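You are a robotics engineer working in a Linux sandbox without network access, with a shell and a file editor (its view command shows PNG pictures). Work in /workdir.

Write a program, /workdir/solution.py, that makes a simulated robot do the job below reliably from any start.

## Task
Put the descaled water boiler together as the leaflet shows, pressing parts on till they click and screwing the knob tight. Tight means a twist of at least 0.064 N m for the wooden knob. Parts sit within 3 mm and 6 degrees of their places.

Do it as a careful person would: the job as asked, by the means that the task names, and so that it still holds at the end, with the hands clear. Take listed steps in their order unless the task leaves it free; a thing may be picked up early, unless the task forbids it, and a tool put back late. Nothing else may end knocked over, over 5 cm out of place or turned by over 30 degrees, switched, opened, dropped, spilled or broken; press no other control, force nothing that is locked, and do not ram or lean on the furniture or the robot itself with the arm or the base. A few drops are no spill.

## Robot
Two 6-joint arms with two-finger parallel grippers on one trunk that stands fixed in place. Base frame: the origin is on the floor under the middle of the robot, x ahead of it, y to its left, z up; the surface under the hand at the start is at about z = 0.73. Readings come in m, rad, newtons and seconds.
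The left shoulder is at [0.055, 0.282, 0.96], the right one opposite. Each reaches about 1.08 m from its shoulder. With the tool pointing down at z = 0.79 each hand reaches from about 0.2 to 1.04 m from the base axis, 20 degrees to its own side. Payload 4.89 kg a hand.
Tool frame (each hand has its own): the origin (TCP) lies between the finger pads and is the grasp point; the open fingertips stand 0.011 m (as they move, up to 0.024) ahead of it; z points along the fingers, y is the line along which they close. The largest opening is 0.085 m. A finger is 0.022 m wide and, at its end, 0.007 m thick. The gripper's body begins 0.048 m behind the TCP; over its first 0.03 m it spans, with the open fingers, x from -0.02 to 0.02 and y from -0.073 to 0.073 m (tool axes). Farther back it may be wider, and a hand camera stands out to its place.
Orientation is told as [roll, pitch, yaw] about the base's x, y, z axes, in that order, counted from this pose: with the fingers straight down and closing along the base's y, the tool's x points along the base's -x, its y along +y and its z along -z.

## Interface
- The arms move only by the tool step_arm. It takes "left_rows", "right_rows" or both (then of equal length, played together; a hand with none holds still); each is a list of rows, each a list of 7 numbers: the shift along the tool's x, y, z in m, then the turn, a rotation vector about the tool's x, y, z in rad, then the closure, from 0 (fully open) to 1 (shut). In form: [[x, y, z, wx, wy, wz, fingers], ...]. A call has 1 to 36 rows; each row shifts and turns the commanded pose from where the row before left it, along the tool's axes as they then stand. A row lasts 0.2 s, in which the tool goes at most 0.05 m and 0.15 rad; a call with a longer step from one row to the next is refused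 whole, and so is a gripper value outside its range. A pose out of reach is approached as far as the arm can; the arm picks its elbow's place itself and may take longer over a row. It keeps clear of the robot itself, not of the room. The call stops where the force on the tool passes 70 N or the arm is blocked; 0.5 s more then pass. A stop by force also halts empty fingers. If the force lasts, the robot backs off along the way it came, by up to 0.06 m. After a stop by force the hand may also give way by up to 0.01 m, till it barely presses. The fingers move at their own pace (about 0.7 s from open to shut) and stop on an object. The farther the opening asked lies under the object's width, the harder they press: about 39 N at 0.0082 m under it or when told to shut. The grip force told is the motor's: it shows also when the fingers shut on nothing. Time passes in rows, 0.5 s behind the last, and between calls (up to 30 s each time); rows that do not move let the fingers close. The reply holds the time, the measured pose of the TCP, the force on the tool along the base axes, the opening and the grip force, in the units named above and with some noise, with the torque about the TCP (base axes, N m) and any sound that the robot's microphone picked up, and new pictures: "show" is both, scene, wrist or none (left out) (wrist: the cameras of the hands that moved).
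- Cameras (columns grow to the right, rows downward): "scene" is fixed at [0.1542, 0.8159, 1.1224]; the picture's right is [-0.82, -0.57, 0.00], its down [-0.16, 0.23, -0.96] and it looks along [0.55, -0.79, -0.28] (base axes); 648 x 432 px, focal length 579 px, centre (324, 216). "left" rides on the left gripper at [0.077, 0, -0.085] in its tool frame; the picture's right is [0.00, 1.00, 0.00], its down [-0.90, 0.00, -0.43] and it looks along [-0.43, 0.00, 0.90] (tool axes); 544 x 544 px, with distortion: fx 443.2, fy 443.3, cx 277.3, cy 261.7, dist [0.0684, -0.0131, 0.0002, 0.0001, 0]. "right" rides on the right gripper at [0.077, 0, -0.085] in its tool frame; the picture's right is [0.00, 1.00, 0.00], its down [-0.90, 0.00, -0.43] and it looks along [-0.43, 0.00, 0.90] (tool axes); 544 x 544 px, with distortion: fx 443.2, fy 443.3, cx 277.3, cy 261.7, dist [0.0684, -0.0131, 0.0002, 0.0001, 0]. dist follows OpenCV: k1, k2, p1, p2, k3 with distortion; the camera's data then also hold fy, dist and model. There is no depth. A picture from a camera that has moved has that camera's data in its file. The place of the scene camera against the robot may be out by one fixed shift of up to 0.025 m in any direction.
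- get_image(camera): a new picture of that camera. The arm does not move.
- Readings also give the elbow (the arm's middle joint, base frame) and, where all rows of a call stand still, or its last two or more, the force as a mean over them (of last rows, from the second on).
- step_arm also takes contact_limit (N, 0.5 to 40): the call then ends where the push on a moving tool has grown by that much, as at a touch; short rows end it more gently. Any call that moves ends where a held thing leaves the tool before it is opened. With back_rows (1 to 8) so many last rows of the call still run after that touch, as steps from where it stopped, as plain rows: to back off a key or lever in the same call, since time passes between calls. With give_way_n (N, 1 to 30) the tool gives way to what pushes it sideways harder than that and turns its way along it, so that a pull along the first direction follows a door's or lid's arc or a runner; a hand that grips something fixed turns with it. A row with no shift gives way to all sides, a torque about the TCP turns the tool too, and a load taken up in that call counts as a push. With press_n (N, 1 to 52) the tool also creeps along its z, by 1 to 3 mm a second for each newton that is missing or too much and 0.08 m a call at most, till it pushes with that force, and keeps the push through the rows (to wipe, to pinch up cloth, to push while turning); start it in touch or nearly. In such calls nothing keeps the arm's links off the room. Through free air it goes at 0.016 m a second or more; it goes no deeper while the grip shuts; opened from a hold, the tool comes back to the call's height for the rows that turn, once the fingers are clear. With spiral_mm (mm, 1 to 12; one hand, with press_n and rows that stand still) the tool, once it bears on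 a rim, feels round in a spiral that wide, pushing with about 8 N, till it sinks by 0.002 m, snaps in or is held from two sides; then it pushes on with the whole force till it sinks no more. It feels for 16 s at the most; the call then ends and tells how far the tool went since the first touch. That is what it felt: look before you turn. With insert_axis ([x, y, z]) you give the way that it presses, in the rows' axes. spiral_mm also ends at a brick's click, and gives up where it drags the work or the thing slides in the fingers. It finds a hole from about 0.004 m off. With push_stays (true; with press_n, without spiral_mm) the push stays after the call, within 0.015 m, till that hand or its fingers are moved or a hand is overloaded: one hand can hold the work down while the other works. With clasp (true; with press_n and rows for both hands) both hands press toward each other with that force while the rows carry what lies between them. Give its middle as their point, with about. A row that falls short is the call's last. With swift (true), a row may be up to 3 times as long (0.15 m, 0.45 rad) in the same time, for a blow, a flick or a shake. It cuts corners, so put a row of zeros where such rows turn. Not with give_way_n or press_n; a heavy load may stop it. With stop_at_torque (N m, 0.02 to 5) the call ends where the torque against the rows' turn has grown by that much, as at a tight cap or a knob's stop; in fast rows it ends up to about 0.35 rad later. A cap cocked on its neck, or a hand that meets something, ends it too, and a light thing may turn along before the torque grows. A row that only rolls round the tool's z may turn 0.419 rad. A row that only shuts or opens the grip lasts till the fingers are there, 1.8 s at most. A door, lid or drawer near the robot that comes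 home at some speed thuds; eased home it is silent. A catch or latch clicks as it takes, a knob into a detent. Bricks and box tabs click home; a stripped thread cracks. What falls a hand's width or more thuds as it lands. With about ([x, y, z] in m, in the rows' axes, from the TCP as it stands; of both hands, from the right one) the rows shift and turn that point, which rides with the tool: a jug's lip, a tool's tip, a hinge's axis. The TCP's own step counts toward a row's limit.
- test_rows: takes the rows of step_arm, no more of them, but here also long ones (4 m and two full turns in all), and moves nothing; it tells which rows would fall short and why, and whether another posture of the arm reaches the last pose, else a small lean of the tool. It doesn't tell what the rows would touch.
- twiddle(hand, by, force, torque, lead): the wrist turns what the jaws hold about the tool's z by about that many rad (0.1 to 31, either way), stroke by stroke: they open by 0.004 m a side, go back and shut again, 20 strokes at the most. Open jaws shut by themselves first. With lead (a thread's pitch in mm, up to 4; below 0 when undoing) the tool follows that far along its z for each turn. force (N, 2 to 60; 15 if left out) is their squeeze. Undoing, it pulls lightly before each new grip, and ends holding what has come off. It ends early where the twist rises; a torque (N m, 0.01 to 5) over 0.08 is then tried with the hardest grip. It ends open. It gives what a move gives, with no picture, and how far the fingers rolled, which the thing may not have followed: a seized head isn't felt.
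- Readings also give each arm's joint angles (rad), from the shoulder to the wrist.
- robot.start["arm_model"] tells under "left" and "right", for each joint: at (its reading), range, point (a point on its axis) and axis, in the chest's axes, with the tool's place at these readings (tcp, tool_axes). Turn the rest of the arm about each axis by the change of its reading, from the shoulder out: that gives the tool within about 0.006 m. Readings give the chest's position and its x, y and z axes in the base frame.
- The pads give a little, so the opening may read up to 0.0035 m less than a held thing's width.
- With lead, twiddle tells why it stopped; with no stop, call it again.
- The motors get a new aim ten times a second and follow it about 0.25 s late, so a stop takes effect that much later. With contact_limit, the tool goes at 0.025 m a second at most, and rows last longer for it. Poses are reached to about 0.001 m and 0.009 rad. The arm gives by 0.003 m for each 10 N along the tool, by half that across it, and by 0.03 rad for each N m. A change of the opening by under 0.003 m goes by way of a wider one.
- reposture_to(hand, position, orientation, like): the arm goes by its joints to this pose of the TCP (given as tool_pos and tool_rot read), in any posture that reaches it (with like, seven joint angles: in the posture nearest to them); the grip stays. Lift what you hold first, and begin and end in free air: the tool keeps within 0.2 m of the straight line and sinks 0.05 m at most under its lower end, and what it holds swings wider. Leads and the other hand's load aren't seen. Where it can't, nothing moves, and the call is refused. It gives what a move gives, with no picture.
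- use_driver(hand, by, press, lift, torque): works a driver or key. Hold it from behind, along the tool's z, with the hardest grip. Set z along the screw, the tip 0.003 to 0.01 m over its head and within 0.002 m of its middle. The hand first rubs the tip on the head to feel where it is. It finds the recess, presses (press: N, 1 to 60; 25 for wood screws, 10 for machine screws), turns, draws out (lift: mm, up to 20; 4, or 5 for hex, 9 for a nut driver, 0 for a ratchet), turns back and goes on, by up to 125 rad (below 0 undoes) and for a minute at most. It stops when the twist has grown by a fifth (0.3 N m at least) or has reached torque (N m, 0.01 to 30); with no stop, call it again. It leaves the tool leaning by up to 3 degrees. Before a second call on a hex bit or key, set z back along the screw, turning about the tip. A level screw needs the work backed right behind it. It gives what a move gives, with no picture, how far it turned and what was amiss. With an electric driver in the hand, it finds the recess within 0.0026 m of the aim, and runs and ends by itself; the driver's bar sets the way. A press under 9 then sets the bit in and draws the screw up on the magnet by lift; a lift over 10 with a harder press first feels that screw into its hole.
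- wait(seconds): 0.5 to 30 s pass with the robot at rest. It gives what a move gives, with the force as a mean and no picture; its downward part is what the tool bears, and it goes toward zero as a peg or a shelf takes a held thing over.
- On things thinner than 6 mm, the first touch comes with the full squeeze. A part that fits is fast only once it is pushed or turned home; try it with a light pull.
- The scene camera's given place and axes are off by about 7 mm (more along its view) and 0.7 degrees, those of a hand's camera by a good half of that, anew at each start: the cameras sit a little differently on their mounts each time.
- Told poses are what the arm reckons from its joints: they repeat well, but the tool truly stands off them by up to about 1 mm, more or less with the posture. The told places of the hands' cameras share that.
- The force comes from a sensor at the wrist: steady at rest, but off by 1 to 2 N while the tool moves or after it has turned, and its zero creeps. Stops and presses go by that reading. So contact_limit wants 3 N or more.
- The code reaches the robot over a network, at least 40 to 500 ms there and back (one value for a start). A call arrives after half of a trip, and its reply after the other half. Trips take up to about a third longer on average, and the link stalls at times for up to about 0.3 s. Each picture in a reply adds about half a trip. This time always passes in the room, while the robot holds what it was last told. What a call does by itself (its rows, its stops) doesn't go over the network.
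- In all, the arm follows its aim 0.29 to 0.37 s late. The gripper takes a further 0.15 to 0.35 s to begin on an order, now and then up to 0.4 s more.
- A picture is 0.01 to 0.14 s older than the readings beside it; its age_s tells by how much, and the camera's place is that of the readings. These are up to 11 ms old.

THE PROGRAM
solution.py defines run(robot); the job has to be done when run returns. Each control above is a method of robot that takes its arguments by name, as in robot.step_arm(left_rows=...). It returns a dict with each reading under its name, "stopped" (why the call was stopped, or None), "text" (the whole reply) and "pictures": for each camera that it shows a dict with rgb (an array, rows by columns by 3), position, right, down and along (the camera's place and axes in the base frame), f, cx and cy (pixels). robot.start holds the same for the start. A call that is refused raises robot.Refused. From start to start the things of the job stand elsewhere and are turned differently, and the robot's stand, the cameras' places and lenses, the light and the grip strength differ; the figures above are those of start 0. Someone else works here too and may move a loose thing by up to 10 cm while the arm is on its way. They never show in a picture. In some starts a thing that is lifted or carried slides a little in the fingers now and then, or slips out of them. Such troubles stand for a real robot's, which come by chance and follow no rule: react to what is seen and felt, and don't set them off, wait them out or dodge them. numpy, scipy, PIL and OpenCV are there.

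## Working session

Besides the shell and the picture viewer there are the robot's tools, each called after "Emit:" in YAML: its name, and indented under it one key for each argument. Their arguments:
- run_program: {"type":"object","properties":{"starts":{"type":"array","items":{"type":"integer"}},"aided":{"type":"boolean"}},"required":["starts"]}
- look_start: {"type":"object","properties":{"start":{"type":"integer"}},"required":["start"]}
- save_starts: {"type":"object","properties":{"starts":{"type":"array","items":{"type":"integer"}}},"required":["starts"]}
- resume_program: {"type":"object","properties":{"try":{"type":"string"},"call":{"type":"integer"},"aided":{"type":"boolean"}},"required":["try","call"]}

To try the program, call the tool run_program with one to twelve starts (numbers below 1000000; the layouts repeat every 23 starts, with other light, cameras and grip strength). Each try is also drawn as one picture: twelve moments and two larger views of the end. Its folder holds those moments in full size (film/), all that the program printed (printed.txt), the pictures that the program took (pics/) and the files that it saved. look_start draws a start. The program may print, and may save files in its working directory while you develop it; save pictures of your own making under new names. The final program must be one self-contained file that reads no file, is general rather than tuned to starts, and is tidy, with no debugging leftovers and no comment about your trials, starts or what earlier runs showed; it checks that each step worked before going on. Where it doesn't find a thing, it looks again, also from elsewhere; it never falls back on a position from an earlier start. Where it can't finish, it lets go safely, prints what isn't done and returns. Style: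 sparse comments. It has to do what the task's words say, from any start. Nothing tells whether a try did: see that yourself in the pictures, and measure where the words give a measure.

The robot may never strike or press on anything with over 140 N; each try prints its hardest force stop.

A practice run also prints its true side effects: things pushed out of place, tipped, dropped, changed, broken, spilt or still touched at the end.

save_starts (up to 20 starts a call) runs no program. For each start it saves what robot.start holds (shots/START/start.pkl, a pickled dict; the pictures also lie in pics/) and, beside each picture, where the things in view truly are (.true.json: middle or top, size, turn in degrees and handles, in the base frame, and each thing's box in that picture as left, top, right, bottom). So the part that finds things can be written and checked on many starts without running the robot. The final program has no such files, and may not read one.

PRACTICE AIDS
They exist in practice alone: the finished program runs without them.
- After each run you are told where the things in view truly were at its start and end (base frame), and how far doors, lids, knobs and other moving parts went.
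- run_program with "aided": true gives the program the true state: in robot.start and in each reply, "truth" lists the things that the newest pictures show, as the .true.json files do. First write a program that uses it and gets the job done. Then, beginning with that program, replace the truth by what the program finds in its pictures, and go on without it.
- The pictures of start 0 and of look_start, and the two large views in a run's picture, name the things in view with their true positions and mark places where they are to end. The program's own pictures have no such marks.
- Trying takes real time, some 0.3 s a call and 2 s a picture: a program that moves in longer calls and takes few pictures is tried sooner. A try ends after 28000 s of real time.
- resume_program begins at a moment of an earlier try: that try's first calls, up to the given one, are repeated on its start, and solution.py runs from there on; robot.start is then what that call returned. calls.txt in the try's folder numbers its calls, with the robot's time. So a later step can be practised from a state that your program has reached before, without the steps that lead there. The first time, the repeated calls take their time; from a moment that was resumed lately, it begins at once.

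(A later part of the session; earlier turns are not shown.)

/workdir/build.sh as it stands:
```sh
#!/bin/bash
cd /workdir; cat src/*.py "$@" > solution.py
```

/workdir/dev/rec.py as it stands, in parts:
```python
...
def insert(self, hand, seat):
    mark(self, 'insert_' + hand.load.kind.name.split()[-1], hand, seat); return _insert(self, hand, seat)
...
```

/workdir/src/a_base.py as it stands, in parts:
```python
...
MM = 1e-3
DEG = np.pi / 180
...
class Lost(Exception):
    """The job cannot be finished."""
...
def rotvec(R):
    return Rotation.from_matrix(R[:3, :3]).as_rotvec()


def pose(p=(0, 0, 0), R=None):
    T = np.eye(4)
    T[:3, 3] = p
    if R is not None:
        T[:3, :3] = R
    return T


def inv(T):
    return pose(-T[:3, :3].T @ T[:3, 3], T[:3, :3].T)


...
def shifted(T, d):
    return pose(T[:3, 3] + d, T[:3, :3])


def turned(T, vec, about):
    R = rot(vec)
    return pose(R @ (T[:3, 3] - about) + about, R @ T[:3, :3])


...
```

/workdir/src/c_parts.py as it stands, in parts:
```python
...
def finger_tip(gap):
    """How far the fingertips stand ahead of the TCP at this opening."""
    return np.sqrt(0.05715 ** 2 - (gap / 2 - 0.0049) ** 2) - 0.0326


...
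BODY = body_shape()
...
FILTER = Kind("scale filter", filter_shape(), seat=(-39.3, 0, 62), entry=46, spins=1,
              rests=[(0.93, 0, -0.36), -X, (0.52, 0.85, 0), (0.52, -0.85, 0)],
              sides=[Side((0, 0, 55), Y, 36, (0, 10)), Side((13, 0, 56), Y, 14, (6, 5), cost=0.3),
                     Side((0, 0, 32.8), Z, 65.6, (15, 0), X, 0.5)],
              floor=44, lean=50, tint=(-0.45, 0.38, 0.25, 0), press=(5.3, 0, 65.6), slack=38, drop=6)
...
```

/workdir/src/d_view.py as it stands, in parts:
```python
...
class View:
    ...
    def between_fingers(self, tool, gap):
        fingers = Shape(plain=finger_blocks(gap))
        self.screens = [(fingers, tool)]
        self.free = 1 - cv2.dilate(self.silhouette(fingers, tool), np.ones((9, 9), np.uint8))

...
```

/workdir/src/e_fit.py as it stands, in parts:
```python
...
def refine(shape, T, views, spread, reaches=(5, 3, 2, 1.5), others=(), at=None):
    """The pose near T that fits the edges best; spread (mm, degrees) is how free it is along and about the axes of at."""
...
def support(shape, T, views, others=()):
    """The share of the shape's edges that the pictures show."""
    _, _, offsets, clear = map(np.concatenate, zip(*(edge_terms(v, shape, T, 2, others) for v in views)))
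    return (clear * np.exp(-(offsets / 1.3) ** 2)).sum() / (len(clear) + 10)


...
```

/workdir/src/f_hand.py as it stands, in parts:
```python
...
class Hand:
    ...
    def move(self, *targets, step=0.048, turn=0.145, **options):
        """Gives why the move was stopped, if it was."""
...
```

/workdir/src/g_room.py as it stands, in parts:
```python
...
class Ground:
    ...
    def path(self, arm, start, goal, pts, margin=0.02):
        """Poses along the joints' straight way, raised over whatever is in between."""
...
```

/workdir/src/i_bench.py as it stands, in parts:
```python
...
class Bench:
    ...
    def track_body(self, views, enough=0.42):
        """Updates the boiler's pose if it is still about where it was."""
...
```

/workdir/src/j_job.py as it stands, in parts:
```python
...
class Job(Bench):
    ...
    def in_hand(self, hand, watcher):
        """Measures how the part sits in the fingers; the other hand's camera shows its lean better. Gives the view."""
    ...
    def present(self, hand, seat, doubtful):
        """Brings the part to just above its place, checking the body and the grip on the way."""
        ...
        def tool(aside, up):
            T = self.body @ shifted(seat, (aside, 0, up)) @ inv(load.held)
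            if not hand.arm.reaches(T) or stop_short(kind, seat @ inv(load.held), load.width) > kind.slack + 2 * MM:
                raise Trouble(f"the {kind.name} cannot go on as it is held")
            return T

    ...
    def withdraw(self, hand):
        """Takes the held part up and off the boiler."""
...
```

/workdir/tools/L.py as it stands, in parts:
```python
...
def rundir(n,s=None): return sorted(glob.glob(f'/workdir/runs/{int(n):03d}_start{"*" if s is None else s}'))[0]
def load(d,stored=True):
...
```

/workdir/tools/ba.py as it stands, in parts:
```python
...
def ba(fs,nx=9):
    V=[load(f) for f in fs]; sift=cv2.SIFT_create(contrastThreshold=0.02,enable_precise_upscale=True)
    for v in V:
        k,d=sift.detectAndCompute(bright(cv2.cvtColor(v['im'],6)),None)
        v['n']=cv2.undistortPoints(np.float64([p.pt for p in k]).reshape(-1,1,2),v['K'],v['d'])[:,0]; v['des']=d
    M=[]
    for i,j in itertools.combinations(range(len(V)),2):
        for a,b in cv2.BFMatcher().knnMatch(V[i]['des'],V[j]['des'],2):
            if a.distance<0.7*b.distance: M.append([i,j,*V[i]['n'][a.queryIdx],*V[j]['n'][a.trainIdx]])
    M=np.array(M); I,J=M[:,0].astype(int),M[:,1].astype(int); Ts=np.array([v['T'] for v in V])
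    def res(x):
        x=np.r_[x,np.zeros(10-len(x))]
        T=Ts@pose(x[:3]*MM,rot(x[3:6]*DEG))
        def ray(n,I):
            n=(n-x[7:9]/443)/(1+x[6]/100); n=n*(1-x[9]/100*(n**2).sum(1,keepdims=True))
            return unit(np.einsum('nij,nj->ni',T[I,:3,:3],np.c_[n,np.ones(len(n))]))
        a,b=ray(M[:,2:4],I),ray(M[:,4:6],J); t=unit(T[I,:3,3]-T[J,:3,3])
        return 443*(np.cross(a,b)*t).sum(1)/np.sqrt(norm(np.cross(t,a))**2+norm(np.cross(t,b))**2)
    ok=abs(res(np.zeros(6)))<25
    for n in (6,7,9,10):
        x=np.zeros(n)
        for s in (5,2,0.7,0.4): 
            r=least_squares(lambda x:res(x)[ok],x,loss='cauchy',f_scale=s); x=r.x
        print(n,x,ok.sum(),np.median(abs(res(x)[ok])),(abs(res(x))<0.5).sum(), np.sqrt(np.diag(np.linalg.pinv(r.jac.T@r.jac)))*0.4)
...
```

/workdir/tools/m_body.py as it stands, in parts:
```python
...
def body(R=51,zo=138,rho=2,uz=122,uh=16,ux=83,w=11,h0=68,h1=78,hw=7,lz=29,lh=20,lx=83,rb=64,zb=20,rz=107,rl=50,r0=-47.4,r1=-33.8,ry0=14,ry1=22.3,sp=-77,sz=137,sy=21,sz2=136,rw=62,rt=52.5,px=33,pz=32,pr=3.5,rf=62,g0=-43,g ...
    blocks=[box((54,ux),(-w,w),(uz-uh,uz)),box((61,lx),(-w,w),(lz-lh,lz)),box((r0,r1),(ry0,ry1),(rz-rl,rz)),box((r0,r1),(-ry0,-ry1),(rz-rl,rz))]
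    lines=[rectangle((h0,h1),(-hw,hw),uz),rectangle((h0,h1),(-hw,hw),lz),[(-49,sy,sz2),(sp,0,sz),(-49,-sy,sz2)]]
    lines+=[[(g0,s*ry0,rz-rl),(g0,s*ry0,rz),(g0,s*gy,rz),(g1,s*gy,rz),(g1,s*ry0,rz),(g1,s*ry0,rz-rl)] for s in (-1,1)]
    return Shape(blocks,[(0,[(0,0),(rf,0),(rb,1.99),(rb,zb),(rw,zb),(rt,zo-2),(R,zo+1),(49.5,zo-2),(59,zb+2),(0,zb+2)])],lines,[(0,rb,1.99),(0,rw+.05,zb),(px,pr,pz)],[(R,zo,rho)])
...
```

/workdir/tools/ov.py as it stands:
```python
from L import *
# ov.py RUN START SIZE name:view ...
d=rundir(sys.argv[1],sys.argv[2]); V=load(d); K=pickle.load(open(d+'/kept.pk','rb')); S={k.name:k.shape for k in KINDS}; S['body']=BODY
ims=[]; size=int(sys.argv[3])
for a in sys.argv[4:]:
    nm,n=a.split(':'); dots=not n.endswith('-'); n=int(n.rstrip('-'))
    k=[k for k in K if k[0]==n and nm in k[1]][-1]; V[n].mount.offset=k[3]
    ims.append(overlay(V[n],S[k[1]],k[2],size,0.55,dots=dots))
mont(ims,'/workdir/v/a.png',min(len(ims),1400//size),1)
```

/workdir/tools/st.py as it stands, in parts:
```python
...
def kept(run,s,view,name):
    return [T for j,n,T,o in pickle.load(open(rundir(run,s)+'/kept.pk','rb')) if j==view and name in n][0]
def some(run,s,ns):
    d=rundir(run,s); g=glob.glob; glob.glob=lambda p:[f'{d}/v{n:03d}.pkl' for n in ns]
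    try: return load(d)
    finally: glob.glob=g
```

View /workdir/runs/031_start123/film.png

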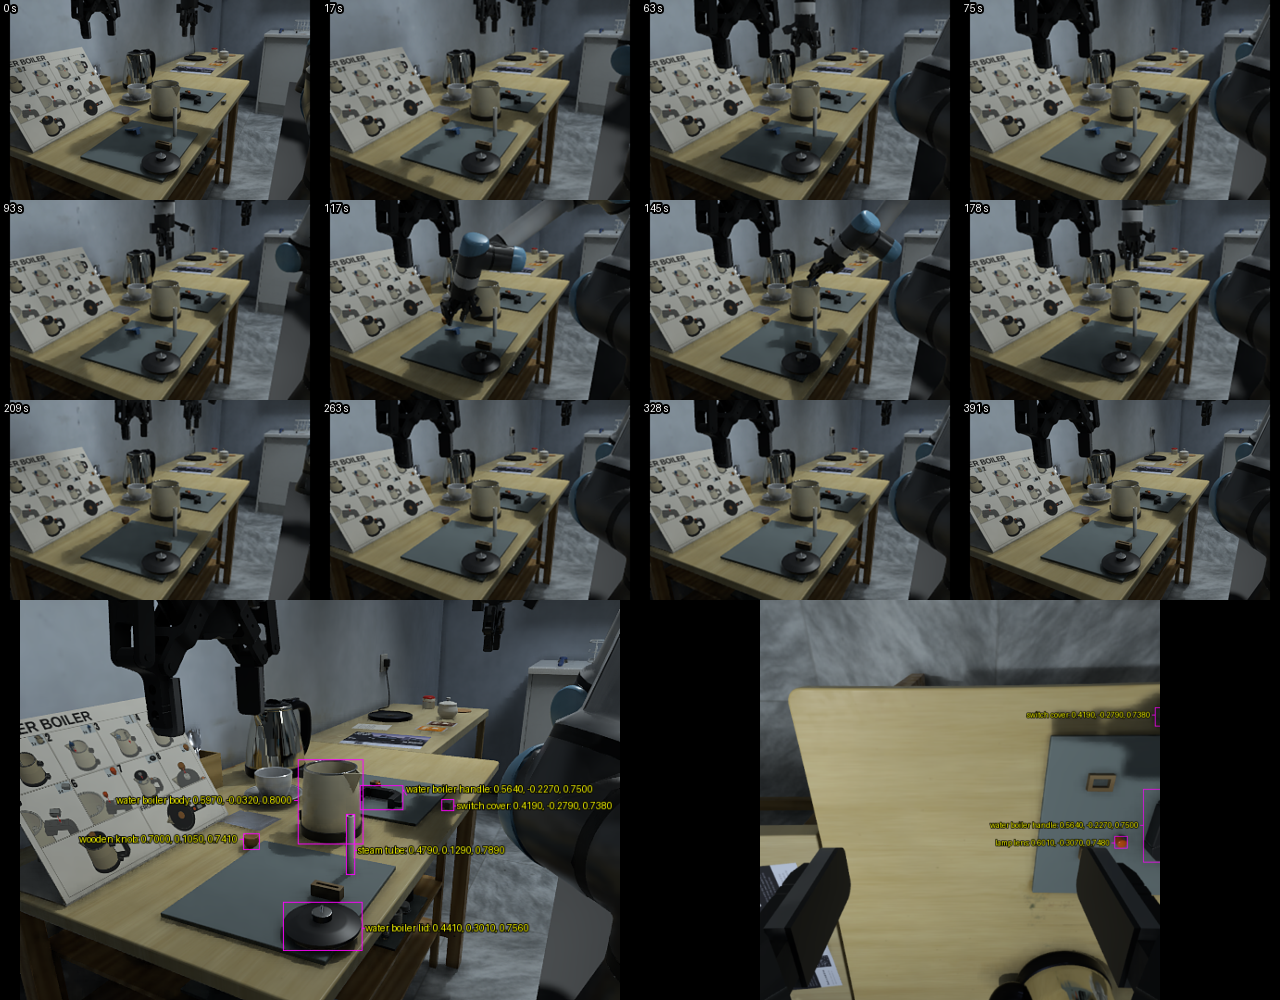

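```bash
cd /workdir && cat lg; ./lg 31 123 115 190 | cut -c1-200; ./py tools/ov.py 31 123 500 "scale filter:26" "scale filter:27" "scale filter:28" "scale filter:29-" "scale filter:48-" "scale filter:49-"
```

```text
#!/bin/bash
# lg RUN START [from to] : overview, or everything between two times
f=$(printf "/workdir/runs/%03d_start%s/log.txt" $1 $2)
if [ -z "$3" ]; then grep -v "  mv\| spot " $f | cut -c1-${W:-170}; else awk -v a=$3 -v b=$4 '$1>=a && $1<=b' $f | grep -v " spot " | cut -c1-${W:-150}; fi
117    mv r 34  [0.5985 0.1798 0.8023] err [0.6 0.3 0. ] 3 F [ 1. -0. -0.] gap 45.3  
117 hover 26 0.63 [-0.2 -0.1]
119    mv r 2 5 [0.5982 0.1797 0.7718] err [ 0.3  0.  -0.5] 3 F [0. 0. 0.] gap 45.3  
121    mv r 1  [0.598  0.1798 0.7726] err [-0.   0.1  0.5] 3 F [-0.  0. -0.] gap 36.0  
122    mv r 3  [0.5979 0.1794 0.807 ] err [-0.1 -0.3 -0.3] 1 F [-0.  0. -0.] gap 36.0  
129    mv r 28  [ 0.5497 -0.0208  0.9579] err [ 0.4 -0.4  0.2] 4 F [-0. -0.  2.] gap 36.0  
129 in hand 27 0.39 [ 0.6 -0.   0. ] [-0.  -0.4  0. ] 
129 body 27 0.75 [-0.1  0.2] -0.1
132    mv r 2 4 [ 0.549  -0.0198  0.9163] err [0.3 0.1 0.2] 8 F [ 0.  0. -0.] gap 36.0  
132 in hand 28 0.46 [ 0. -0. -0.] [ 0.  -0.8 -0. ] 
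132 body 28 0.69 [0.1 0.1] 0.0
133    mv r 2  [ 0.5488 -0.0196  0.9165] err [0.2 0.3 0.3] 1 F [ 0.  0. -0.] gap 36.0  
136    mv r 28 5 [ 0.5486 -0.0197  0.9092] err [ 0.   0.2 15. ] 2 F [ 0. -0.  0.] gap 36.0 row 14 (right hand): the force on the tool changed by as mu
136 probe [0. 0.] [ 0.   0.2 50.3] short 35.3 
138    mv r 3  [ 0.5498 -0.0198  0.9115] err [ 0.   0.1 -0.2] 1 F [-0. -0. -1.] gap 36.0  
140    mv r 22 5 [ 0.5496 -0.0196  0.9093] err [-0.2  0.3 15.1] 2 F [0. 0. 1.] gap 36.0 row 8 (right hand): the force on the tool changed by as much a
140 probe [1.2 0. ] [ 1.   0.3 50.4] short 35.3 
141    mv r 3  [ 0.5488 -0.0188  0.9114] err [-0.4  0.  -0.4] 1 F [ 0.  0. -0.] gap 36.0  
143    mv r 22 5 [ 0.5488 -0.0188  0.9093] err [-0.4  0.  15.1] 2 F [0. 0. 1.] gap 36.0 row 7 (right hand): the force on the tool changed by as much a
143 probe [0.6 1. ] [ 0.2  1.1 50.4] short 35.3 
144    mv r 3  [ 0.5481 -0.0193  0.9123] err [ 0.1 -0.5  0.5] 1 F [0. 0. 0.] gap 36.0  
147    mv r 23 5 [ 0.5478 -0.0192  0.9092] err [-0.2 -0.4 15. ] 3 F [-1. -0.  1.] gap 36.0 row 7 (right hand): the force on the tool changed by as muc
147 probe [-0.6  1. ] [-0.8  0.7 50.3] short 35.3 
148    mv r 3  [ 0.5466 -0.0196  0.9116] err [-0.8  0.3 -0.2] 1 F [-0. -1. -0.] gap 36.0  
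150    mv r 22 5 [ 0.5465 -0.0195  0.9093] err [-0.9  0.4 15.1] 2 F [1. 0. 1.] gap 36.0 row 8 (right hand): the force on the tool changed by as much a
150 probe [-1.2  0. ] [-2.1  0.4 50.4] short 35.3 
152    mv r 3  [ 0.5484 -0.0209  0.9114] err [ 0.4 -0.  -0.4] 1 F [-0.  0. -0.] gap 36.0  
154    mv r 22 5 [ 0.5483 -0.0206  0.9093] err [ 0.3  0.3 15.1] 2 F [ 0. -0.  2.] gap 36.0 row 7 (right hand): the force on the tool changed by as muc
154 probe [-0.6 -1. ] [-0.3 -0.7 50.4] short 35.3 
155    mv r 3  [ 0.5493 -0.021   0.9115] err [ 0.1 -0.1 -0.3] 1 F [ 0.  0. -0.] gap 36.0  
157    mv r 22 5 [ 0.5485 -0.0211  0.9093] err [-0.7 -0.2 15.1] 2 F [1. 0. 1.] gap 36.0 row 7 (right hand): the force on the tool changed by as much a
157 probe [ 0.6 -1. ] [-0.1 -1.2 50.4] short 35.3 
158    mv r 4  [ 0.5508 -0.0198  0.9112] err [-0.2  0.1 -0.6] 1 F [ 0.  0. -0.] gap 36.0  
164    mv r 22 5 [ 0.5505 -0.0198  0.8952] err [-0.5  0.1  1. ] 6 F [3. 0. 1.] gap 36.0  
164 probe [2.4 0. ] [ 1.9  0.1 36.3] short 35.3 
165    mv r 5  [ 0.5506 -0.0181  0.8948] err [-0.7 -0.4  0.2] 3 F [ 3. -1.  1.] gap 36.0  
168    mv r 7  [ 0.5499 -0.0206  0.8942] err [-0.4  1.4 -0.4] 3 F [3. 0. 0.] gap 36.0  
169    mv r 5  [ 0.5505 -0.0196  0.8941] err [-0.3  0.2 -0.5] 3 F [ 1. -0. -0.] gap 36.0  
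169 rails [-0.  -1.2 -0.2]
170    mv r 1  [ 0.5505 -0.0196  0.8941] err [-0.2  0.1 -0.3] 3 F [0. 0. 0.] gap 45.3  
172    mv r 3  [ 0.5261 -0.0135  0.9192] err [-0.2  0.1  0.5] 1 F [0. 0. 0.] gap 45.3  
178    mv r 27  [ 0.5629 -0.0236  0.9542] err [-0.4 -0.1  0.4] 4 F [ 1. -0. -2.] gap 39.9  
178 body 29 0.66 [-0.  -0.1] 0.1
178 sits 29 0.22 [-0.  -0.  -7.1] 
180    mv r 1  [ 0.5629 -0.0236  0.9543] err [-0.2 -0.   0.3] 3 F [ 0. -1. -2.] gap 0.0  
183    mv r 2 4 [ 0.5632 -0.0237  0.8879] err [-0.1 -0.1  0.1] 5 F [-0.  0.  0.] gap 0.0  
186    mv r 10 8 [ 0.5636 -0.0236  0.8771] err [0.4 0.1 0.3] 3 F [0. 0. 0.] gap 0.0  
186 push 8 -5.7 
187    mv r 1  [ 0.563  -0.0238  0.9163] err [-0.4 -0.2 -0.6] 1 F [-0.  0. -0.] gap 0.0  
187 TROUBLE the scale filter did not go home
188    mv r 1  [ 0.563  -0.0238  0.9166] err [-0.2 -0.1 -0.1] 9 F [-0.  0. -0.] gap 9.9  
189    mv r 3  [ 0.563  -0.0238  0.9519] err [-0.1 -0.1  0.2] 5 F [ 0.  0. -1.] gap 9.9  
```

View /workdir/v/a.png

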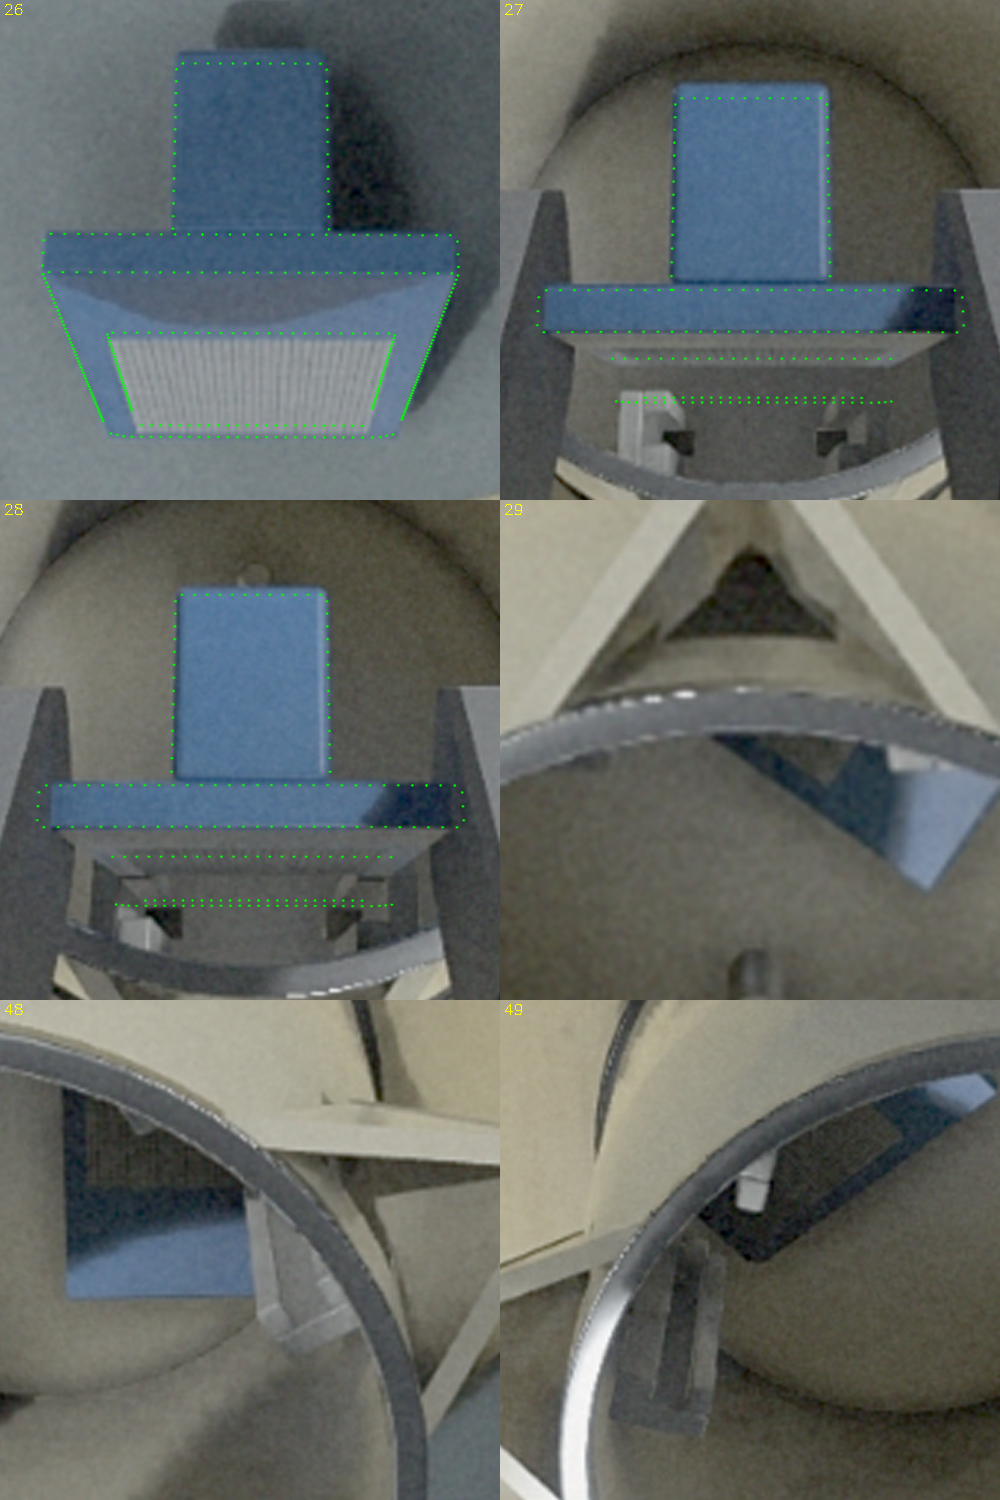

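```bash
cd /workdir && cat tools/st.py; for d in runs/02[0-9]_start* runs/03*_start*; do [ -f $d/log.txt ] || continue; r=$(grep " rails " $d/log.txt | cut -d' ' -f3- | tr '\n' ' '); [ -z "$r" ] && continue; t=$(grep " rails " $d/log.txt | head -1 | cut -d' ' -f1); h=$(awk -v t=$t '$1<=t && $2=="in" {print $5}' $d/log.txt | tail -2 | tr '\n' ' '); p=$(awk -v t=$t '$1<=t && $2=="probe"' $d/log.txt | wc -l); g=$(awk -v t=$t '$1<=t && $2=="plan"' $d/log.txt | tail -1 | sed 's/array//g' | cut -d' ' -f3- | cut -c1-62); echo "$(basename $d) inhand $h probes $p rails $r $g"; done
```

```text
"""load a pickled job state offline"""
from L import *
import L, io, sys, types
L.note=lambda *a:print(*a)
for n in ('keep','log_move'): setattr(L,n,lambda *a,**k:None)
L.against_truth=lambda *a:''
class R:
    Refused=KeyError
def state(run,s,pat):
    f=sorted(glob.glob(rundir(run,s)+f'/state_*{pat}*.pk'))[0]
    g=dict(vars(L),robot=R(),views=[],reply=None)
    u=pickle.Unpickler(open(f,'rb')); u.persistent_load=g.__getitem__
    job,extra=u.load()
    for a,v in (('snags',[]),('standing',None)):
        if not hasattr(job,a): setattr(job,a,v)
    for h in job.hands: h.arm.low[[1,4]]=-0.55,0.5; h.arm.high[[0,4]]=1.0,2.52; h.arm.tried=[]
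    return job,extra
def kept(run,s,view,name):
    return [T for j,n,T,o in pickle.load(open(rundir(run,s)+'/kept.pk','rb')) if j==view and name in n][0]
def some(run,s,ns):
    d=rundir(run,s); g=glob.glob; glob.glob=lambda p:[f'{d}/v{n:03d}.pkl' for n in ns]
    try: return load(d)
    finally: glob.glob=g
024_start41 inhand 0.6 0.54  probes 1 rails [ 2.2 -1.8  0.7]  ('left', ([ 0. ,  0. , 67.5]), ([ 0.,  0., -1.]), ([-0.8 ,  0.
024_start42 inhand 0.52 0.53  probes 1 rails [ 2.  -1.1 -0.2]  ('left', ([-8.9,  0. , 66.7]), ([ 0.71,  0.  , -0.71]), ([ 0.3
024_start44 inhand 0.61 0.61  probes 1 rails [ 2.8 -1.8  0.5]  ('left', ([-3.1,  0. , 68.3]), ([ 0.5 ,  0.  , -0.87]), ([-0.2
024_start46 inhand 0.57 0.59  probes 2 rails [ 3.5 -1.2  0.8]  ('left', ([-8.9,  0. , 66.7]), ([ 0.71,  0.  , -0.71]), ([ 0.2
024_start49 inhand 0.61 0.61  probes 1 rails [ 2.6 -1.3  1.6]  ('left', ([-8.9,  0. , 66.7]), ([ 0.71,  0.  , -0.71]), ([ 0.2
024_start52 inhand 0.5 0.53  probes 1 rails [ 2.3 -1.9  1.1]  ('left', ([-8.9,  0. , 66.7]), ([ 0.71,  0.  , -0.71]), ([ 0. 
024_start61 inhand 0.66 0.61  probes 1 rails [ 1.4 -1.4  0.5]  ('left', ([-3.1,  0. , 68.3]), ([ 0.5 ,  0.  , -0.87]), ([-0.5
024_start62 inhand 0.6 0.6  probes 1 rails [ 3.  -2.9 -0.4]  ('left', ([-11.7,   0. ,  66.7]), ([ 0.71,  0.  , -0.71]), ([ 
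025_start100 inhand 0.55 0.56  probes 1 rails [ 2.7 -1.7  0.8]  ('right', ([-8.9,  0. , 66.7]), ([ 0.71,  0.  , -0.71]), ([ 0.
025_start101 inhand 0.71 0.67  probes 1 rails [ 2.3 -2.7 -0.2]  ('left', ([-8.9,  0. , 66.7]), ([ 0.71,  0.  , -0.71]), ([-0.4
025_start102 inhand 0.77 0.69  probes 1 rails [ 1.  -1.9  0.7]  ('left', ([-8.9,  0. , 66.7]), ([ 0.71,  0.  , -0.71]), ([-0.3
025_start103 inhand 0.62 0.6  probes 1 rails [ 1.1 -1.5  0.8]  ('left', ([-3.1,  0. , 68.3]), ([ 0.5 ,  0.  , -0.87]), ([ 0.5
025_start104 inhand 0.61 0.6  probes 1 rails [ 2. -2.  0.]  ('left', ([-3.1,  0. , 68.3]), ([ 0.5 ,  0.  , -0.87]), ([ 0.5
025_start105 inhand 0.64 0.54  probes 1 rails [ 2.1 -2.1  0.5]  ('left', ([ 0. ,  0. , 67.5]), ([ 0.,  0., -1.]), ([-0.49,  0.
025_start106 inhand 0.53 0.56  probes 1 rails [ 3.  -4.2  1.1]  ('left', ([-11.7,   0. ,  66.7]), ([ 0.71,  0.  , -0.71]), ([ 
025_start99 inhand 0.55 0.53  probes 2 rails [ 1.1 -2.3  0.4]  ('left', ([-8.9,  0. , 66.7]), ([ 0.71,  0.  , -0.71]), ([ 0.0
030_start113 inhand 0.66 0.7  probes 1 rails [ 2.4 -2.1  0.2]  ('right', ([25.7,  0. , 68.7]), ([-0.71,  0.  , -0.71]), ([-0.
030_start114 inhand 0.67 0.57  probes 2 rails [ 1.5 -2.4  0.3]  ('left', ([-3.,  0., 79.]), ([ 0.,  0., -1.]), ([-0.36, -0.8 ,
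030_start115 inhand 0.68 0.63  probes 1 rails [ 2.6 -1.8  1. ]  ('left', ([-3.1,  0. , 68.3]), ([ 0.5 ,  0.  , -0.87]), ([-0.5
030_start116 inhand 0.53 0.61  probes 1 rails [ 2.8 -2.1 -0.4]  ('left', ([-8.9,  0. , 66.7]), ([ 0.71,  0.  , -0.71]), ([ 0.1
030_start117 inhand 0.58 0.58  probes 1 rails [ 2.3 -1.8  1. ]  ('left', ([-8.9,  0. , 66.7]), ([ 0.71,  0.  , -0.71]), ([ 0.3
030_start118 inhand 0.54 0.57  probes 1 rails [ 2.  -1.4  0.4]  ('left', ([-8.9,  0. , 66.7]), ([ 0.71,  0.  , -0.71]), ([ 0.4
031_start119 inhand 0.63 0.62  probes 1 rails [ 1.7 -1.8  2.2]  ('left', ([-3.1,  0. , 68.3]), ([ 0.5 ,  0.  , -0.87]), ([ 0.1
031_start120 inhand 0.38 0.4  probes 4 rails [ 2.4 -1.   3.2]  ('left', ([-8.9,  0. , 68.1]), ([ 0.71,  0.  , -0.71]), ([ 0.4
031_start121 inhand 0.54 0.55  probes 1 rails [ 3.6 -0.8  1.2]  ('left', ([-8.9,  0. , 66.7]), ([ 0.71,  0.  , -0.71]), ([-0. 
031_start122 inhand 0.58 0.54  probes 1 rails [ 3.1 -2.1 -0.7]  ('left', ([-8.9,  0. , 66.7]), ([ 0.71,  0.  , -0.71]), ([ 0.0
031_start123 inhand 0.39 0.46  probes 8 rails [-0.  -1.2 -0.2]  ('right', ([-8.9,  0. , 66.7]), ([ 0.71,  0.  , -0.71]), ([ 0.
031_start124 inhand 0.79 0.74  probes 1 rails [ 2.4 -1.8  1.6]  ('left', ([-8.9,  0. , 66.7]), ([ 0.71,  0.  , -0.71]), ([-0.4
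031_start125 inhand 0.43 0.53  probes 1 rails [ 2.1 -1.1  0.6]  ('left', ([-8.9,  0. , 66.7]), ([ 0.71,  0.  , -0.71]), ([-0.3
031_start126 inhand 0.61 0.6  probes 1 rails [ 3.1 -1.6  1.2]  ('left', ([-3.1,  0. , 68.3]), ([ 0.5 ,  0.  , -0.87]), ([ 0.5
```

```bash
cd /workdir && cat > /tmp/sw.py <<'EOF'
from st import *
import sys,re
from multiprocessing import Pool
def job(a):
    run,s=a
    d=rundir(run,s)
    lines=[l.split() for l in open(d+'/log.txt')]
    ns=[int(l[3]) for l in lines if l[1:3]==['in','hand']]
    K=pickle.load(open(d+'/kept.pk','rb'))
    out=[]
    for n in ns:
        ks=[(nm,T) for j,nm,T,o in K if j==n]
        if ks[0][0]!='scale filter': continue
        T=ks[0][1]; bodies=[U for j,nm,U,o in K if nm=='body' and j<=n]
        v,=some(run,s,[n]); v.mount.offset=[o for j,nm,U,o in K if j==n][0]
        v.between_fingers(v.tool,v.gap)
        others=[(BODY,bodies[-1])]
        at=v.tool@pose((0,0,finger_tip(v.gap)-8*MM))
        res=[]
        for slide,ang in itertools.product((0,2.5*MM,5*MM),range(-15,16,3)):
            st=shifted(turned(T,ang*DEG*at[:3,1],at[:3,3]),-slide*Z)
            f=refine(FILTER.shape,st,[v],(1,0.3,1,0.2,2,0.3),(6,4,3,2,1.5),others,at)
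            D=inv(at)@f@inv(T)@at
            res.append((round(support(FILTER.shape,f,[v],others),2),round(rotvec(D)[1]/DEG,1),tuple((D[[0,2],3]/MM).round(1)), round((f[:3,3]-T[:3,3])@T[:3,0]/MM,1)))
        res.sort(reverse=True)
        out.append(f'{run} {s} v{n} gap {v.gap/MM:.0f} nominal {support(FILTER.shape,T,[v],others):.2f} best {res[0]} {[r for r in res if abs(r[1]-res[0][1])>2][0]}')
    return out
import os
cases=[(int(os.path.basename(d)[:3]),int(d.split('start')[1])) for d in sorted(glob.glob('runs/0*_start*')) if os.path.exists(d+'/kept.pk') and int(os.path.basename(d)[:3]) in (22,23,24,25,31)]
with Pool(4) as p:
    for o in p.imap(job,cases):
        for l in o: print(l)
EOF
nproc; time ./py /tmp/sw.py 2>&1 | sed 's/np.float64//g'
```

```text
2
23 0 v27 gap 66 nominal 0.64 best ((0.66), (0.7), ((0.3), (-0.5)), (-0.4)) ((0.6), (6.4), ((0.7), (0.2)), (0.2))
23 0 v31 gap 36 nominal 0.58 best ((0.83), (6.5), ((0.3), (1.3)), (7.5)) ((0.73), (2.0), ((-1.0), (1.8)), (2.6))
23 0 v32 gap 36 nominal 0.63 best ((0.83), (6.4), ((0.3), (1.2)), (7.4)) ((0.73), (2.0), ((0.4), (0.1)), (2.3))
23 20 v27 gap 36 nominal 0.58 best ((0.79), (8.2), ((0.8), (1.2)), (9.4)) ((0.71), (3.1), ((0.7), (0.1)), (3.5))
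23 20 v28 gap 36 nominal 0.63 best ((0.79), (8.2), ((0.8), (1.3)), (9.4)) ((0.72), (3.0), ((0.6), (0.1)), (3.5))
23 22 v30 gap 36 nominal 0.62 best ((0.64), (-1.7), ((-1.1), (1.7)), (-0.3)) ((0.62), (-4.5), ((-1.6), (2.2)), (-2.7))
23 22 v34 gap 36 nominal 0.60 best ((0.67), (-4.4), ((-0.1), (-1.1)), (-4.8)) ((0.64), (-8.0), ((-1.1), (5.1)), (-5.9))
23 22 v35 gap 36 nominal 0.58 best ((0.66), (-4.6), ((-0.1), (-1.0)), (-4.9)) ((0.65), (-8.0), ((-1.0), (5.1)), (-5.9))
23 29 v72 gap 66 nominal 0.52 best ((0.72), (9.8), ((1.2), (0.5)), (2.5)) ((0.7), (12.0), ((1.4), (1.1)), (3.3))
23 29 v76 gap 36 nominal 0.62 best ((0.75), (9.6), ((1.2), (1.1)), (11.0)) ((0.66), (4.1), ((-1.3), (2.9)), (5.2))
23 29 v95 gap 36 nominal 0.37 best ((0.61), (7.6), ((1.1), (0.7)), (8.5)) ((0.5), (1.7), ((-0.0), (0.4)), (1.9))
23 29 v96 gap 36 nominal 0.44 best ((0.6), (9.2), ((0.3), (0.5)), (9.4)) ((0.59), (7.1), ((0.7), (0.7)), (7.8))
23 31 v27 gap 36 nominal 0.55 best ((0.73), (7.5), ((-4.7), (2.5)), (5.7)) ((0.72), (9.6), ((1.2), (1.3)), (11.0))
23 31 v28 gap 36 nominal 0.57 best ((0.74), (9.5), ((1.0), (1.5)), (10.9)) ((0.71), (7.4), ((-4.7), (2.4)), (5.5))
23 33 v30 gap 36 nominal 0.78 best ((0.78), (0.3), ((-0.2), (0.3)), (0.0)) ((0.65), (3.4), ((-1.4), (1.7)), (-1.2))
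23 33 v31 gap 36 nominal 0.70 best ((0.71), (0.2), ((-0.1), (0.2)), (-0.0)) ((0.66), (-2.7), ((0.3), (-0.4)), (2.2))
23 34 v30 gap 36 nominal 0.60 best ((0.61), (0.5), ((0.1), (-0.2)), (0.3)) ((0.57), (-3.6), ((-0.3), (0.9)), (-2.8))
23 34 v34 gap 36 nominal 0.49 best ((0.7), (7.1), ((0.5), (0.8)), (8.1)) ((0.65), (9.8), ((-0.4), (2.7)), (11.5))
23 34 v35 gap 36 nominal 0.49 best ((0.66), (9.7), ((-0.6), (2.8)), (11.4)) ((0.61), (7.4), ((-0.5), (2.3)), (8.7))
23 35 v30 gap 36 nominal 0.65 best ((0.65), (0.1), ((-0.0), (-0.0)), (0.1)) ((0.56), (-4.7), ((-1.3), (2.3)), (-2.8))
23 35 v34 gap 36 nominal 0.56 best ((0.64), (-5.1), ((-0.1), (-1.4)), (-5.6)) ((0.61), (0.2), ((0.3), (-0.6)), (0.2))
23 35 v35 gap 36 nominal 0.60 best ((0.64), (-8.6), ((-0.5), (-1.7)), (-9.4)) ((0.61), (0.1), ((0.2), (-0.4)), (0.1))
24 41 v27 gap 36 nominal 0.60 best ((0.61), (2.3), ((-1.0), (1.8)), (-1.1)) ((0.61), (-0.2), ((0.1), (-0.2)), (0.1))
24 41 v28 gap 36 nominal 0.54 best ((0.58), (0.5), ((-1.3), (1.9)), (0.8)) ((0.51), (4.3), ((-1.5), (2.7)), (-2.4))
24 42 v27 gap 36 nominal 0.55 best ((0.58), (-2.0), ((-0.9), (1.5)), (-0.8)) ((0.56), (0.1), ((0.1), (-0.2)), (-0.0))
24 42 v31 gap 36 nominal 0.52 best ((0.81), (6.0), ((0.6), (0.8)), (6.8)) ((0.72), (8.2), ((1.1), (0.9)), (9.4))
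24 42 v32 gap 36 nominal 0.53 best ((0.81), (6.0), ((-0.4), (2.0)), (6.9)) ((0.72), (8.2), ((1.0), (1.0)), (9.4))
24 44 v50 gap 36 nominal 0.61 best ((0.71), (-11.4), ((-0.8), (-1.6)), (-12.4)) ((0.68), (-5.5), ((-0.3), (-0.7)), (-5.9))
24 44 v51 gap 36 nominal 0.61 best ((0.68), (-5.4), ((-0.3), (-0.7)), (-5.8)) ((0.68), (-11.3), ((-0.7), (-1.7)), (-12.2))
24 46 v48 gap 36 nominal 0.57 best ((0.84), (6.4), ((-0.2), (2.2)), (7.6)) ((0.66), (3.3), ((0.7), (0.1)), (3.8))
24 46 v49 gap 36 nominal 0.59 best ((0.84), (6.5), ((-0.2), (2.2)), (7.8)) ((0.77), (8.7), ((0.7), (1.6)), (10.1))
24 49 v27 gap 36 nominal 0.78 best ((0.87), (0.6), ((-0.6), (1.1)), (0.7)) ((0.85), (-1.6), ((0.4), (-0.2)), (1.2))
24 49 v31 gap 36 nominal 0.61 best ((0.71), (10.2), ((-4.2), (2.8)), (9.0)) ((0.61), (-0.1), ((0.4), (-0.5)), (-0.2))
24 49 v32 gap 36 nominal 0.61 best ((0.83), (9.9), ((1.3), (1.1)), (11.3)) ((0.63), (1.6), ((0.7), (-0.4)), (1.8))
24 52 v30 gap 36 nominal 0.72 best ((0.76), (0.8), ((-0.2), (0.4)), (-0.4)) ((0.7), (-1.4), ((0.1), (0.1)), (1.4))
24 52 v34 gap 36 nominal 0.50 best ((0.81), (6.6), ((0.9), (0.7)), (7.6)) ((0.71), (8.9), ((1.3), (0.8)), (10.2))
24 52 v35 gap 36 nominal 0.53 best ((0.82), (6.6), ((0.8), (0.7)), (7.5)) ((0.73), (8.9), ((1.3), (0.9)), (10.2))
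24 61 v30 gap 66 nominal 0.58 best ((0.64), (2.0), ((-0.3), (-0.1)), (-0.0)) ((0.6), (-1.2), ((-0.2), (0.5)), (0.6))
24 61 v34 gap 36 nominal 0.66 best ((0.67), (0.3), ((-0.2), (0.3)), (0.1)) ((0.57), (4.1), ((-0.6), (1.7)), (-2.6))
24 61 v35 gap 36 nominal 0.61 best ((0.63), (5.9), ((-0.8), (2.3)), (-3.8)) ((0.62), (3.9), ((-0.4), (1.4)), (-2.7))
24 62 v30 gap 36 nominal 0.60 best ((0.61), (0.0), ((0.5), (-0.6)), (-0.1)) ((0.6), (3.5), ((0.7), (0.1)), (3.9))
24 62 v31 gap 36 nominal 0.60 best ((0.69), (8.6), ((-4.5), (2.6)), (7.0)) ((0.65), (1.6), ((0.7), (-0.5)), (1.7))
25 100 v48 gap 36 nominal 0.55 best ((0.68), (10.8), ((1.4), (1.5)), (12.5)) ((0.67), (8.6), ((-4.5), (2.6)), (7.1))
25 100 v49 gap 36 nominal 0.56 best ((0.72), (8.6), ((-3.1), (0.9)), (6.7)) ((0.69), (10.8), ((1.5), (1.2)), (12.4))
25 101 v27 gap 36 nominal 0.71 best ((0.75), (1.3), ((-0.8), (1.0)), (0.0)) ((0.53), (-2.0), ((0.6), (1.3)), (2.4))
25 101 v28 gap 36 nominal 0.67 best ((0.71), (2.1), ((-0.5), (0.7)), (-1.1)) ((0.68), (-1.3), ((-0.2), (0.2)), (1.7))
25 102 v30 gap 36 nominal 0.77 best ((0.79), (0.6), ((-0.4), (0.7)), (0.2)) ((0.61), (-1.8), ((0.7), (0.9)), (1.9))
25 102 v31 gap 36 nominal 0.69 best ((0.74), (2.5), ((-0.5), (0.9)), (-1.4)) ((0.71), (5.8), ((-0.9), (1.4)), (-4.0))
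25 103 v30 gap 36 nominal 0.54 best ((0.53), (0.3), ((-0.1), (-0.0)), (0.3)) ((0.53), (-3.2), ((-1.1), (1.8)), (-1.7))
25 103 v34 gap 36 nominal 0.62 best ((0.68), (-9.2), ((-0.5), (-1.6)), (-10.0)) ((0.67), (-5.6), ((-0.2), (-1.2)), (-6.1))
25 103 v35 gap 36 nominal 0.60 best ((0.65), (-5.6), ((-0.1), (-1.2)), (-6.0)) ((0.62), (-9.1), ((-0.5), (-1.5)), (-9.8))
25 104 v30 gap 36 nominal 0.64 best ((0.64), (0.0), ((-0.0), (0.0)), (0.0)) ((0.56), (2.5), ((0.7), (-0.6)), (2.0))
25 104 v34 gap 36 nominal 0.61 best ((0.72), (-11.2), ((-0.9), (-1.7)), (-12.2)) ((0.69), (-5.4), ((-0.1), (-1.0)), (-5.8))
25 104 v35 gap 36 nominal 0.60 best ((0.62), (-5.1), ((-0.1), (-1.0)), (-5.4)) ((0.61), (1.9), ((-1.1), (1.8)), (1.8))
25 105 v27 gap 36 nominal 0.64 best ((0.64), (4.3), ((-1.7), (2.9)), (-2.2)) ((0.64), (0.1), ((-0.1), (0.2)), (0.0))
25 105 v28 gap 36 nominal 0.54 best ((0.59), (1.5), ((-1.5), (2.1)), (0.1)) ((0.55), (-2.7), ((-0.3), (-0.4)), (2.8))
25 106 v27 gap 36 nominal 0.53 best ((0.82), (8.4), ((0.8), (1.3)), (9.7)) ((0.67), (4.5), ((1.0), (0.1)), (5.1))
25 106 v28 gap 36 nominal 0.56 best ((0.74), (10.5), ((1.3), (1.4)), (12.0)) ((0.68), (4.5), ((0.9), (0.2)), (5.1))
25 99 v30 gap 36 nominal 0.55 best ((0.75), (9.7), ((1.4), (1.0)), (11.0)) ((0.56), (5.4), ((1.1), (0.1)), (6.1))
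25 99 v31 gap 36 nominal 0.53 best ((0.75), (9.5), ((1.4), (1.0)), (10.9)) ((0.59), (1.4), ((0.7), (-0.6)), (1.5))
31 119 v30 gap 36 nominal 0.63 best ((0.68), (-8.8), ((-0.3), (-1.5)), (-9.4)) ((0.66), (-5.1), ((-0.0), (-1.1)), (-5.5))
31 119 v31 gap 36 nominal 0.62 best ((0.66), (-9.0), ((-0.4), (-1.4)), (-9.6)) ((0.65), (-5.3), ((-0.1), (-1.0)), (-5.7))
31 120 v30 gap 36 nominal 0.38 best ((0.48), (8.5), ((0.2), (0.5)), (9.1)) ((0.44), (2.6), ((-1.0), (2.3)), (3.5))
31 120 v31 gap 36 nominal 0.40 best ((0.44), (7.6), ((0.0), (0.5)), (7.9)) ((0.41), (0.2), ((-0.0), (-0.0)), (0.2))
31 121 v30 gap 36 nominal 0.79 best ((0.8), (1.5), ((-0.3), (0.8)), (-0.6)) ((0.79), (-0.8), ((0.1), (-0.2)), (0.6))
31 121 v34 gap 36 nominal 0.54 best ((0.83), (9.0), ((1.3), (0.8)), (10.2)) ((0.6), (4.8), ((1.0), (-0.0)), (5.4))
31 121 v35 gap 36 nominal 0.55 best ((0.62), (4.8), ((1.0), (0.1)), (5.4)) ((0.59), (8.9), ((-4.4), (2.6)), (7.5))
31 122 v30 gap 36 nominal 0.58 best ((0.84), (5.9), ((0.7), (0.8)), (6.8)) ((0.78), (8.1), ((-0.2), (2.6)), (9.6))
31 122 v31 gap 36 nominal 0.54 best ((0.84), (6.0), ((0.7), (0.8)), (6.9)) ((0.78), (8.2), ((-0.2), (2.6)), (9.7))
31 123 v27 gap 36 nominal 0.39 best ((0.64), (3.9), ((0.9), (-0.1)), (4.4)) ((0.57), (7.9), ((-4.7), (2.5)), (6.2))
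31 123 v28 gap 36 nominal 0.46 best ((0.67), (3.1), ((0.6), (0.0)), (3.5)) ((0.56), (9.1), ((-4.4), (2.5)), (7.6))
31 124 v27 gap 36 nominal 0.79 best ((0.81), (0.7), ((-0.4), (0.6)), (-0.0)) ((0.75), (3.4), ((-1.3), (1.6)), (-1.3))
31 124 v28 gap 36 nominal 0.74 best ((0.77), (2.0), ((-0.4), (0.6)), (-1.3)) ((0.73), (-0.7), ((-0.0), (0.0)), (0.7))
31 125 v30 gap 36 nominal 0.43 best ((0.69), (-1.1), ((-0.7), (1.2)), (2.4)) ((0.57), (3.4), ((-1.2), (2.1)), (-1.1))
31 125 v31 gap 36 nominal 0.53 best ((0.68), (4.3), ((-1.3), (1.9)), (-2.1)) ((0.65), (0.1), ((-0.8), (1.1)), (1.2))
31 126 v30 gap 36 nominal 0.61 best ((0.63), (0.9), ((0.2), (-0.3)), (0.7)) ((0.58), (-3.3), ((-1.4), (1.9)), (-1.7))
31 126 v34 gap 36 nominal 0.61 best ((0.73), (-10.4), ((-1.0), (-1.5)), (-11.5)) ((0.69), (-5.0), ((-0.1), (-1.1)), (-5.4))
31 126 v35 gap 36 nominal 0.60 best ((0.66), (-11.0), ((-1.0), (-1.6)), (-12.1)) ((0.65), (-5.4), ((-0.2), (-1.1)), (-5.8))
real	0m23.758s
user	0m42.987s
sys	0m0.427s
```

```bash
cd /workdir && ls runs/031_start123/state* runs/031_start120/state*filter* runs/031_start125/state*filter* runs/031_start119/state*filter*; cat dev/exp.py; grep -h " aside " runs/0*/log.txt | awk '{print}' | head -5; for d in runs/0*_start*; do [ -f $d/log.txt ] || continue; t=$(grep " rails " $d/log.txt | tail -1 | cut -d' ' -f1); [ -z "$t" ] && continue; awk -v t=$t -v d=$d '$1<=t && $2=="aside" {print d, $0}' $d/log.txt; done
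```

```text
runs/031_start119/state_055_attempt_filter.pk
runs/031_start119/state_070_insert_filter.pk
runs/031_start120/state_055_attempt_filter.pk
runs/031_start120/state_069_insert_filter.pk
runs/031_start123/state_042_attempt_filter.pk
runs/031_start123/state_056_insert_filter.pk
runs/031_start123/state_085_attempt_filter.pk
runs/031_start125/state_054_attempt_filter.pk
runs/031_start125/state_067_insert_filter.pk
def run(robot):
    job, (kind,) = unmark(robot, STATE)
    job.see_part(kind)
    plan = job.plan(kind)
    hand = plan.hand
    job.park(*job.hands)
    def test(hand, goal):
        path = job.ground().path(hand.arm, hand.aim, goal, hand.bulk())
        rows = hand.rows(path[len(path) % 2 == 0::2], 1, 1)
        return robot.test_rows(**{hand.side + '_rows': rows}), rows
    r, rows = test(hand, plan.grip.tool)
    print(hand.side, hand.arm.joints(plan.grip.tool), {k: v for k, v in r.items() if k != 'pictures'})
    rng = np.random.default_rng(0); ground = Ground([], 0.9); out = []
    job.loose = {}; job.boards = []; job.body = None
    while len(out) < 500:
        hand = job.hands[rng.integers(2)]
        R = rot(level(rng.uniform(0, 7)) * rng.uniform(0, 63) * DEG) @ rot(Z * rng.uniform(0, 7)) @ DOWN
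        T = pose((rng.uniform(0.3, 0.55) if len(out) % 3 else rng.uniform(0.3, 0.9), rng.uniform(-0.55, 0.55), rng.choice([0.76, 0.76, 0.9])), R)
        s = strain(hand.arm, T, ground)
        if s < 5:
            try:
                r, rows = test(hand, T)
            except robot.Refused as e:
                r = dict(text='REFUSED ' + str(e))
            out.append((hand.side, T, s, len(rows), {k: v for k, v in r.items() if k != 'pictures'}))
    pickle.dump(out, open('tests.pk', 'wb'))
286 aside 48 0.64 [ 1.  -0.1 -0.5] [-0.  -0.8 -0. ] TRUTH [-0.9 -0.5 -0.6] tilt 0.7/1
288 aside 49 0.64 [0.3 0.4 0.7] [-0.   0.2 -0. ] TRUTH [-0.7  0.8 -0.5] tilt 0.1/0
273 aside 44 0.69 [ 0.3 -0.4 -0.2] [-0.1 -0.3 -0. ] TRUTH [-0.5 -0.3 -0.3] tilt 0.2/0
275 aside 45 0.68 [ 0.2 -0.4  0.4] [-0.1 -0.2 -0. ] TRUTH [-0.6 -0.9 -0.4] tilt 0.4/0
466 aside 105 0.76 [-0.   0.3  0.6] [ 0.2 -0.1  0. ] TRUTH [ 0.  -0.8  1.3] tilt 0.1/0
```

```bash
cd /workdir && cat > dev/exp.py <<'EOF'
def variants(job, hand, tag):
    start, inward = hand.aim, job.body[:3, 0]
    for off in (0, 1.5):
        quick, still = [], []
        for side in (-1, 1):
            hand.move(*[shifted(start, off * MM * inward) @ pose(side * 2.2 * MM * Y)] * 4, step=1.2 * MM)
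            quick.append(hand.force @ start[:3, 1])
            hand.move(*[hand.aim] * 4)
            still.append(hand.force @ start[:3, 1])
        fx = hand.force @ inward
        hand.move(*[start] * 3, step=1.2 * MM)
        print(tag, off, 'quick', round(quick[0] - quick[1], 1), 'still', round(still[0] - still[1], 1), 'fx', round(fx, 1), round(hand.force @ inward, 1))
def put_on(self, hand, seat):
    self.present(hand, seat, False)
    a = hand.load.held
    self.present(hand, seat, True)
    D = inv(a) @ hand.load.held
    print('onlooker moved bottom by', (D[:3, 3] / MM).round(1), (rotvec(D) / DEG).round(1))
    ok = self.insert(hand, seat)
    print('insert', ok)
    variants(self, hand, 'in ')
    low = hand.aim
    self.withdraw(hand)
    self.track_body([self.in_hand(hand, hand)], 0.2)
    tool = self.body @ seat @ inv(hand.load.held)
    inward = self.body[:3, 0]
    low = shifted(tool, (low - tool)[2, 3] * Z)
    hand.move(shifted(low, 0.02 * Z + 0.011 * inward), shifted(low, 0.011 * inward), contact_limit=4)
    hand.move(shifted(low, 0.004 * inward), step=0.3 * MM, contact_limit=3)
    print('outside at', ((hand.T - low)[:3, 3] @ inward / MM).round(1), hand.force @ inward)
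    hand.move(shifted(hand.aim, -0.5 * MM * inward))
    variants(self, hand, 'out')
    raise Lost('test')
Job.put_on = put_on
EOF
./build.sh dev/rec.py dev/exp.py
```

```text
(no output)
```

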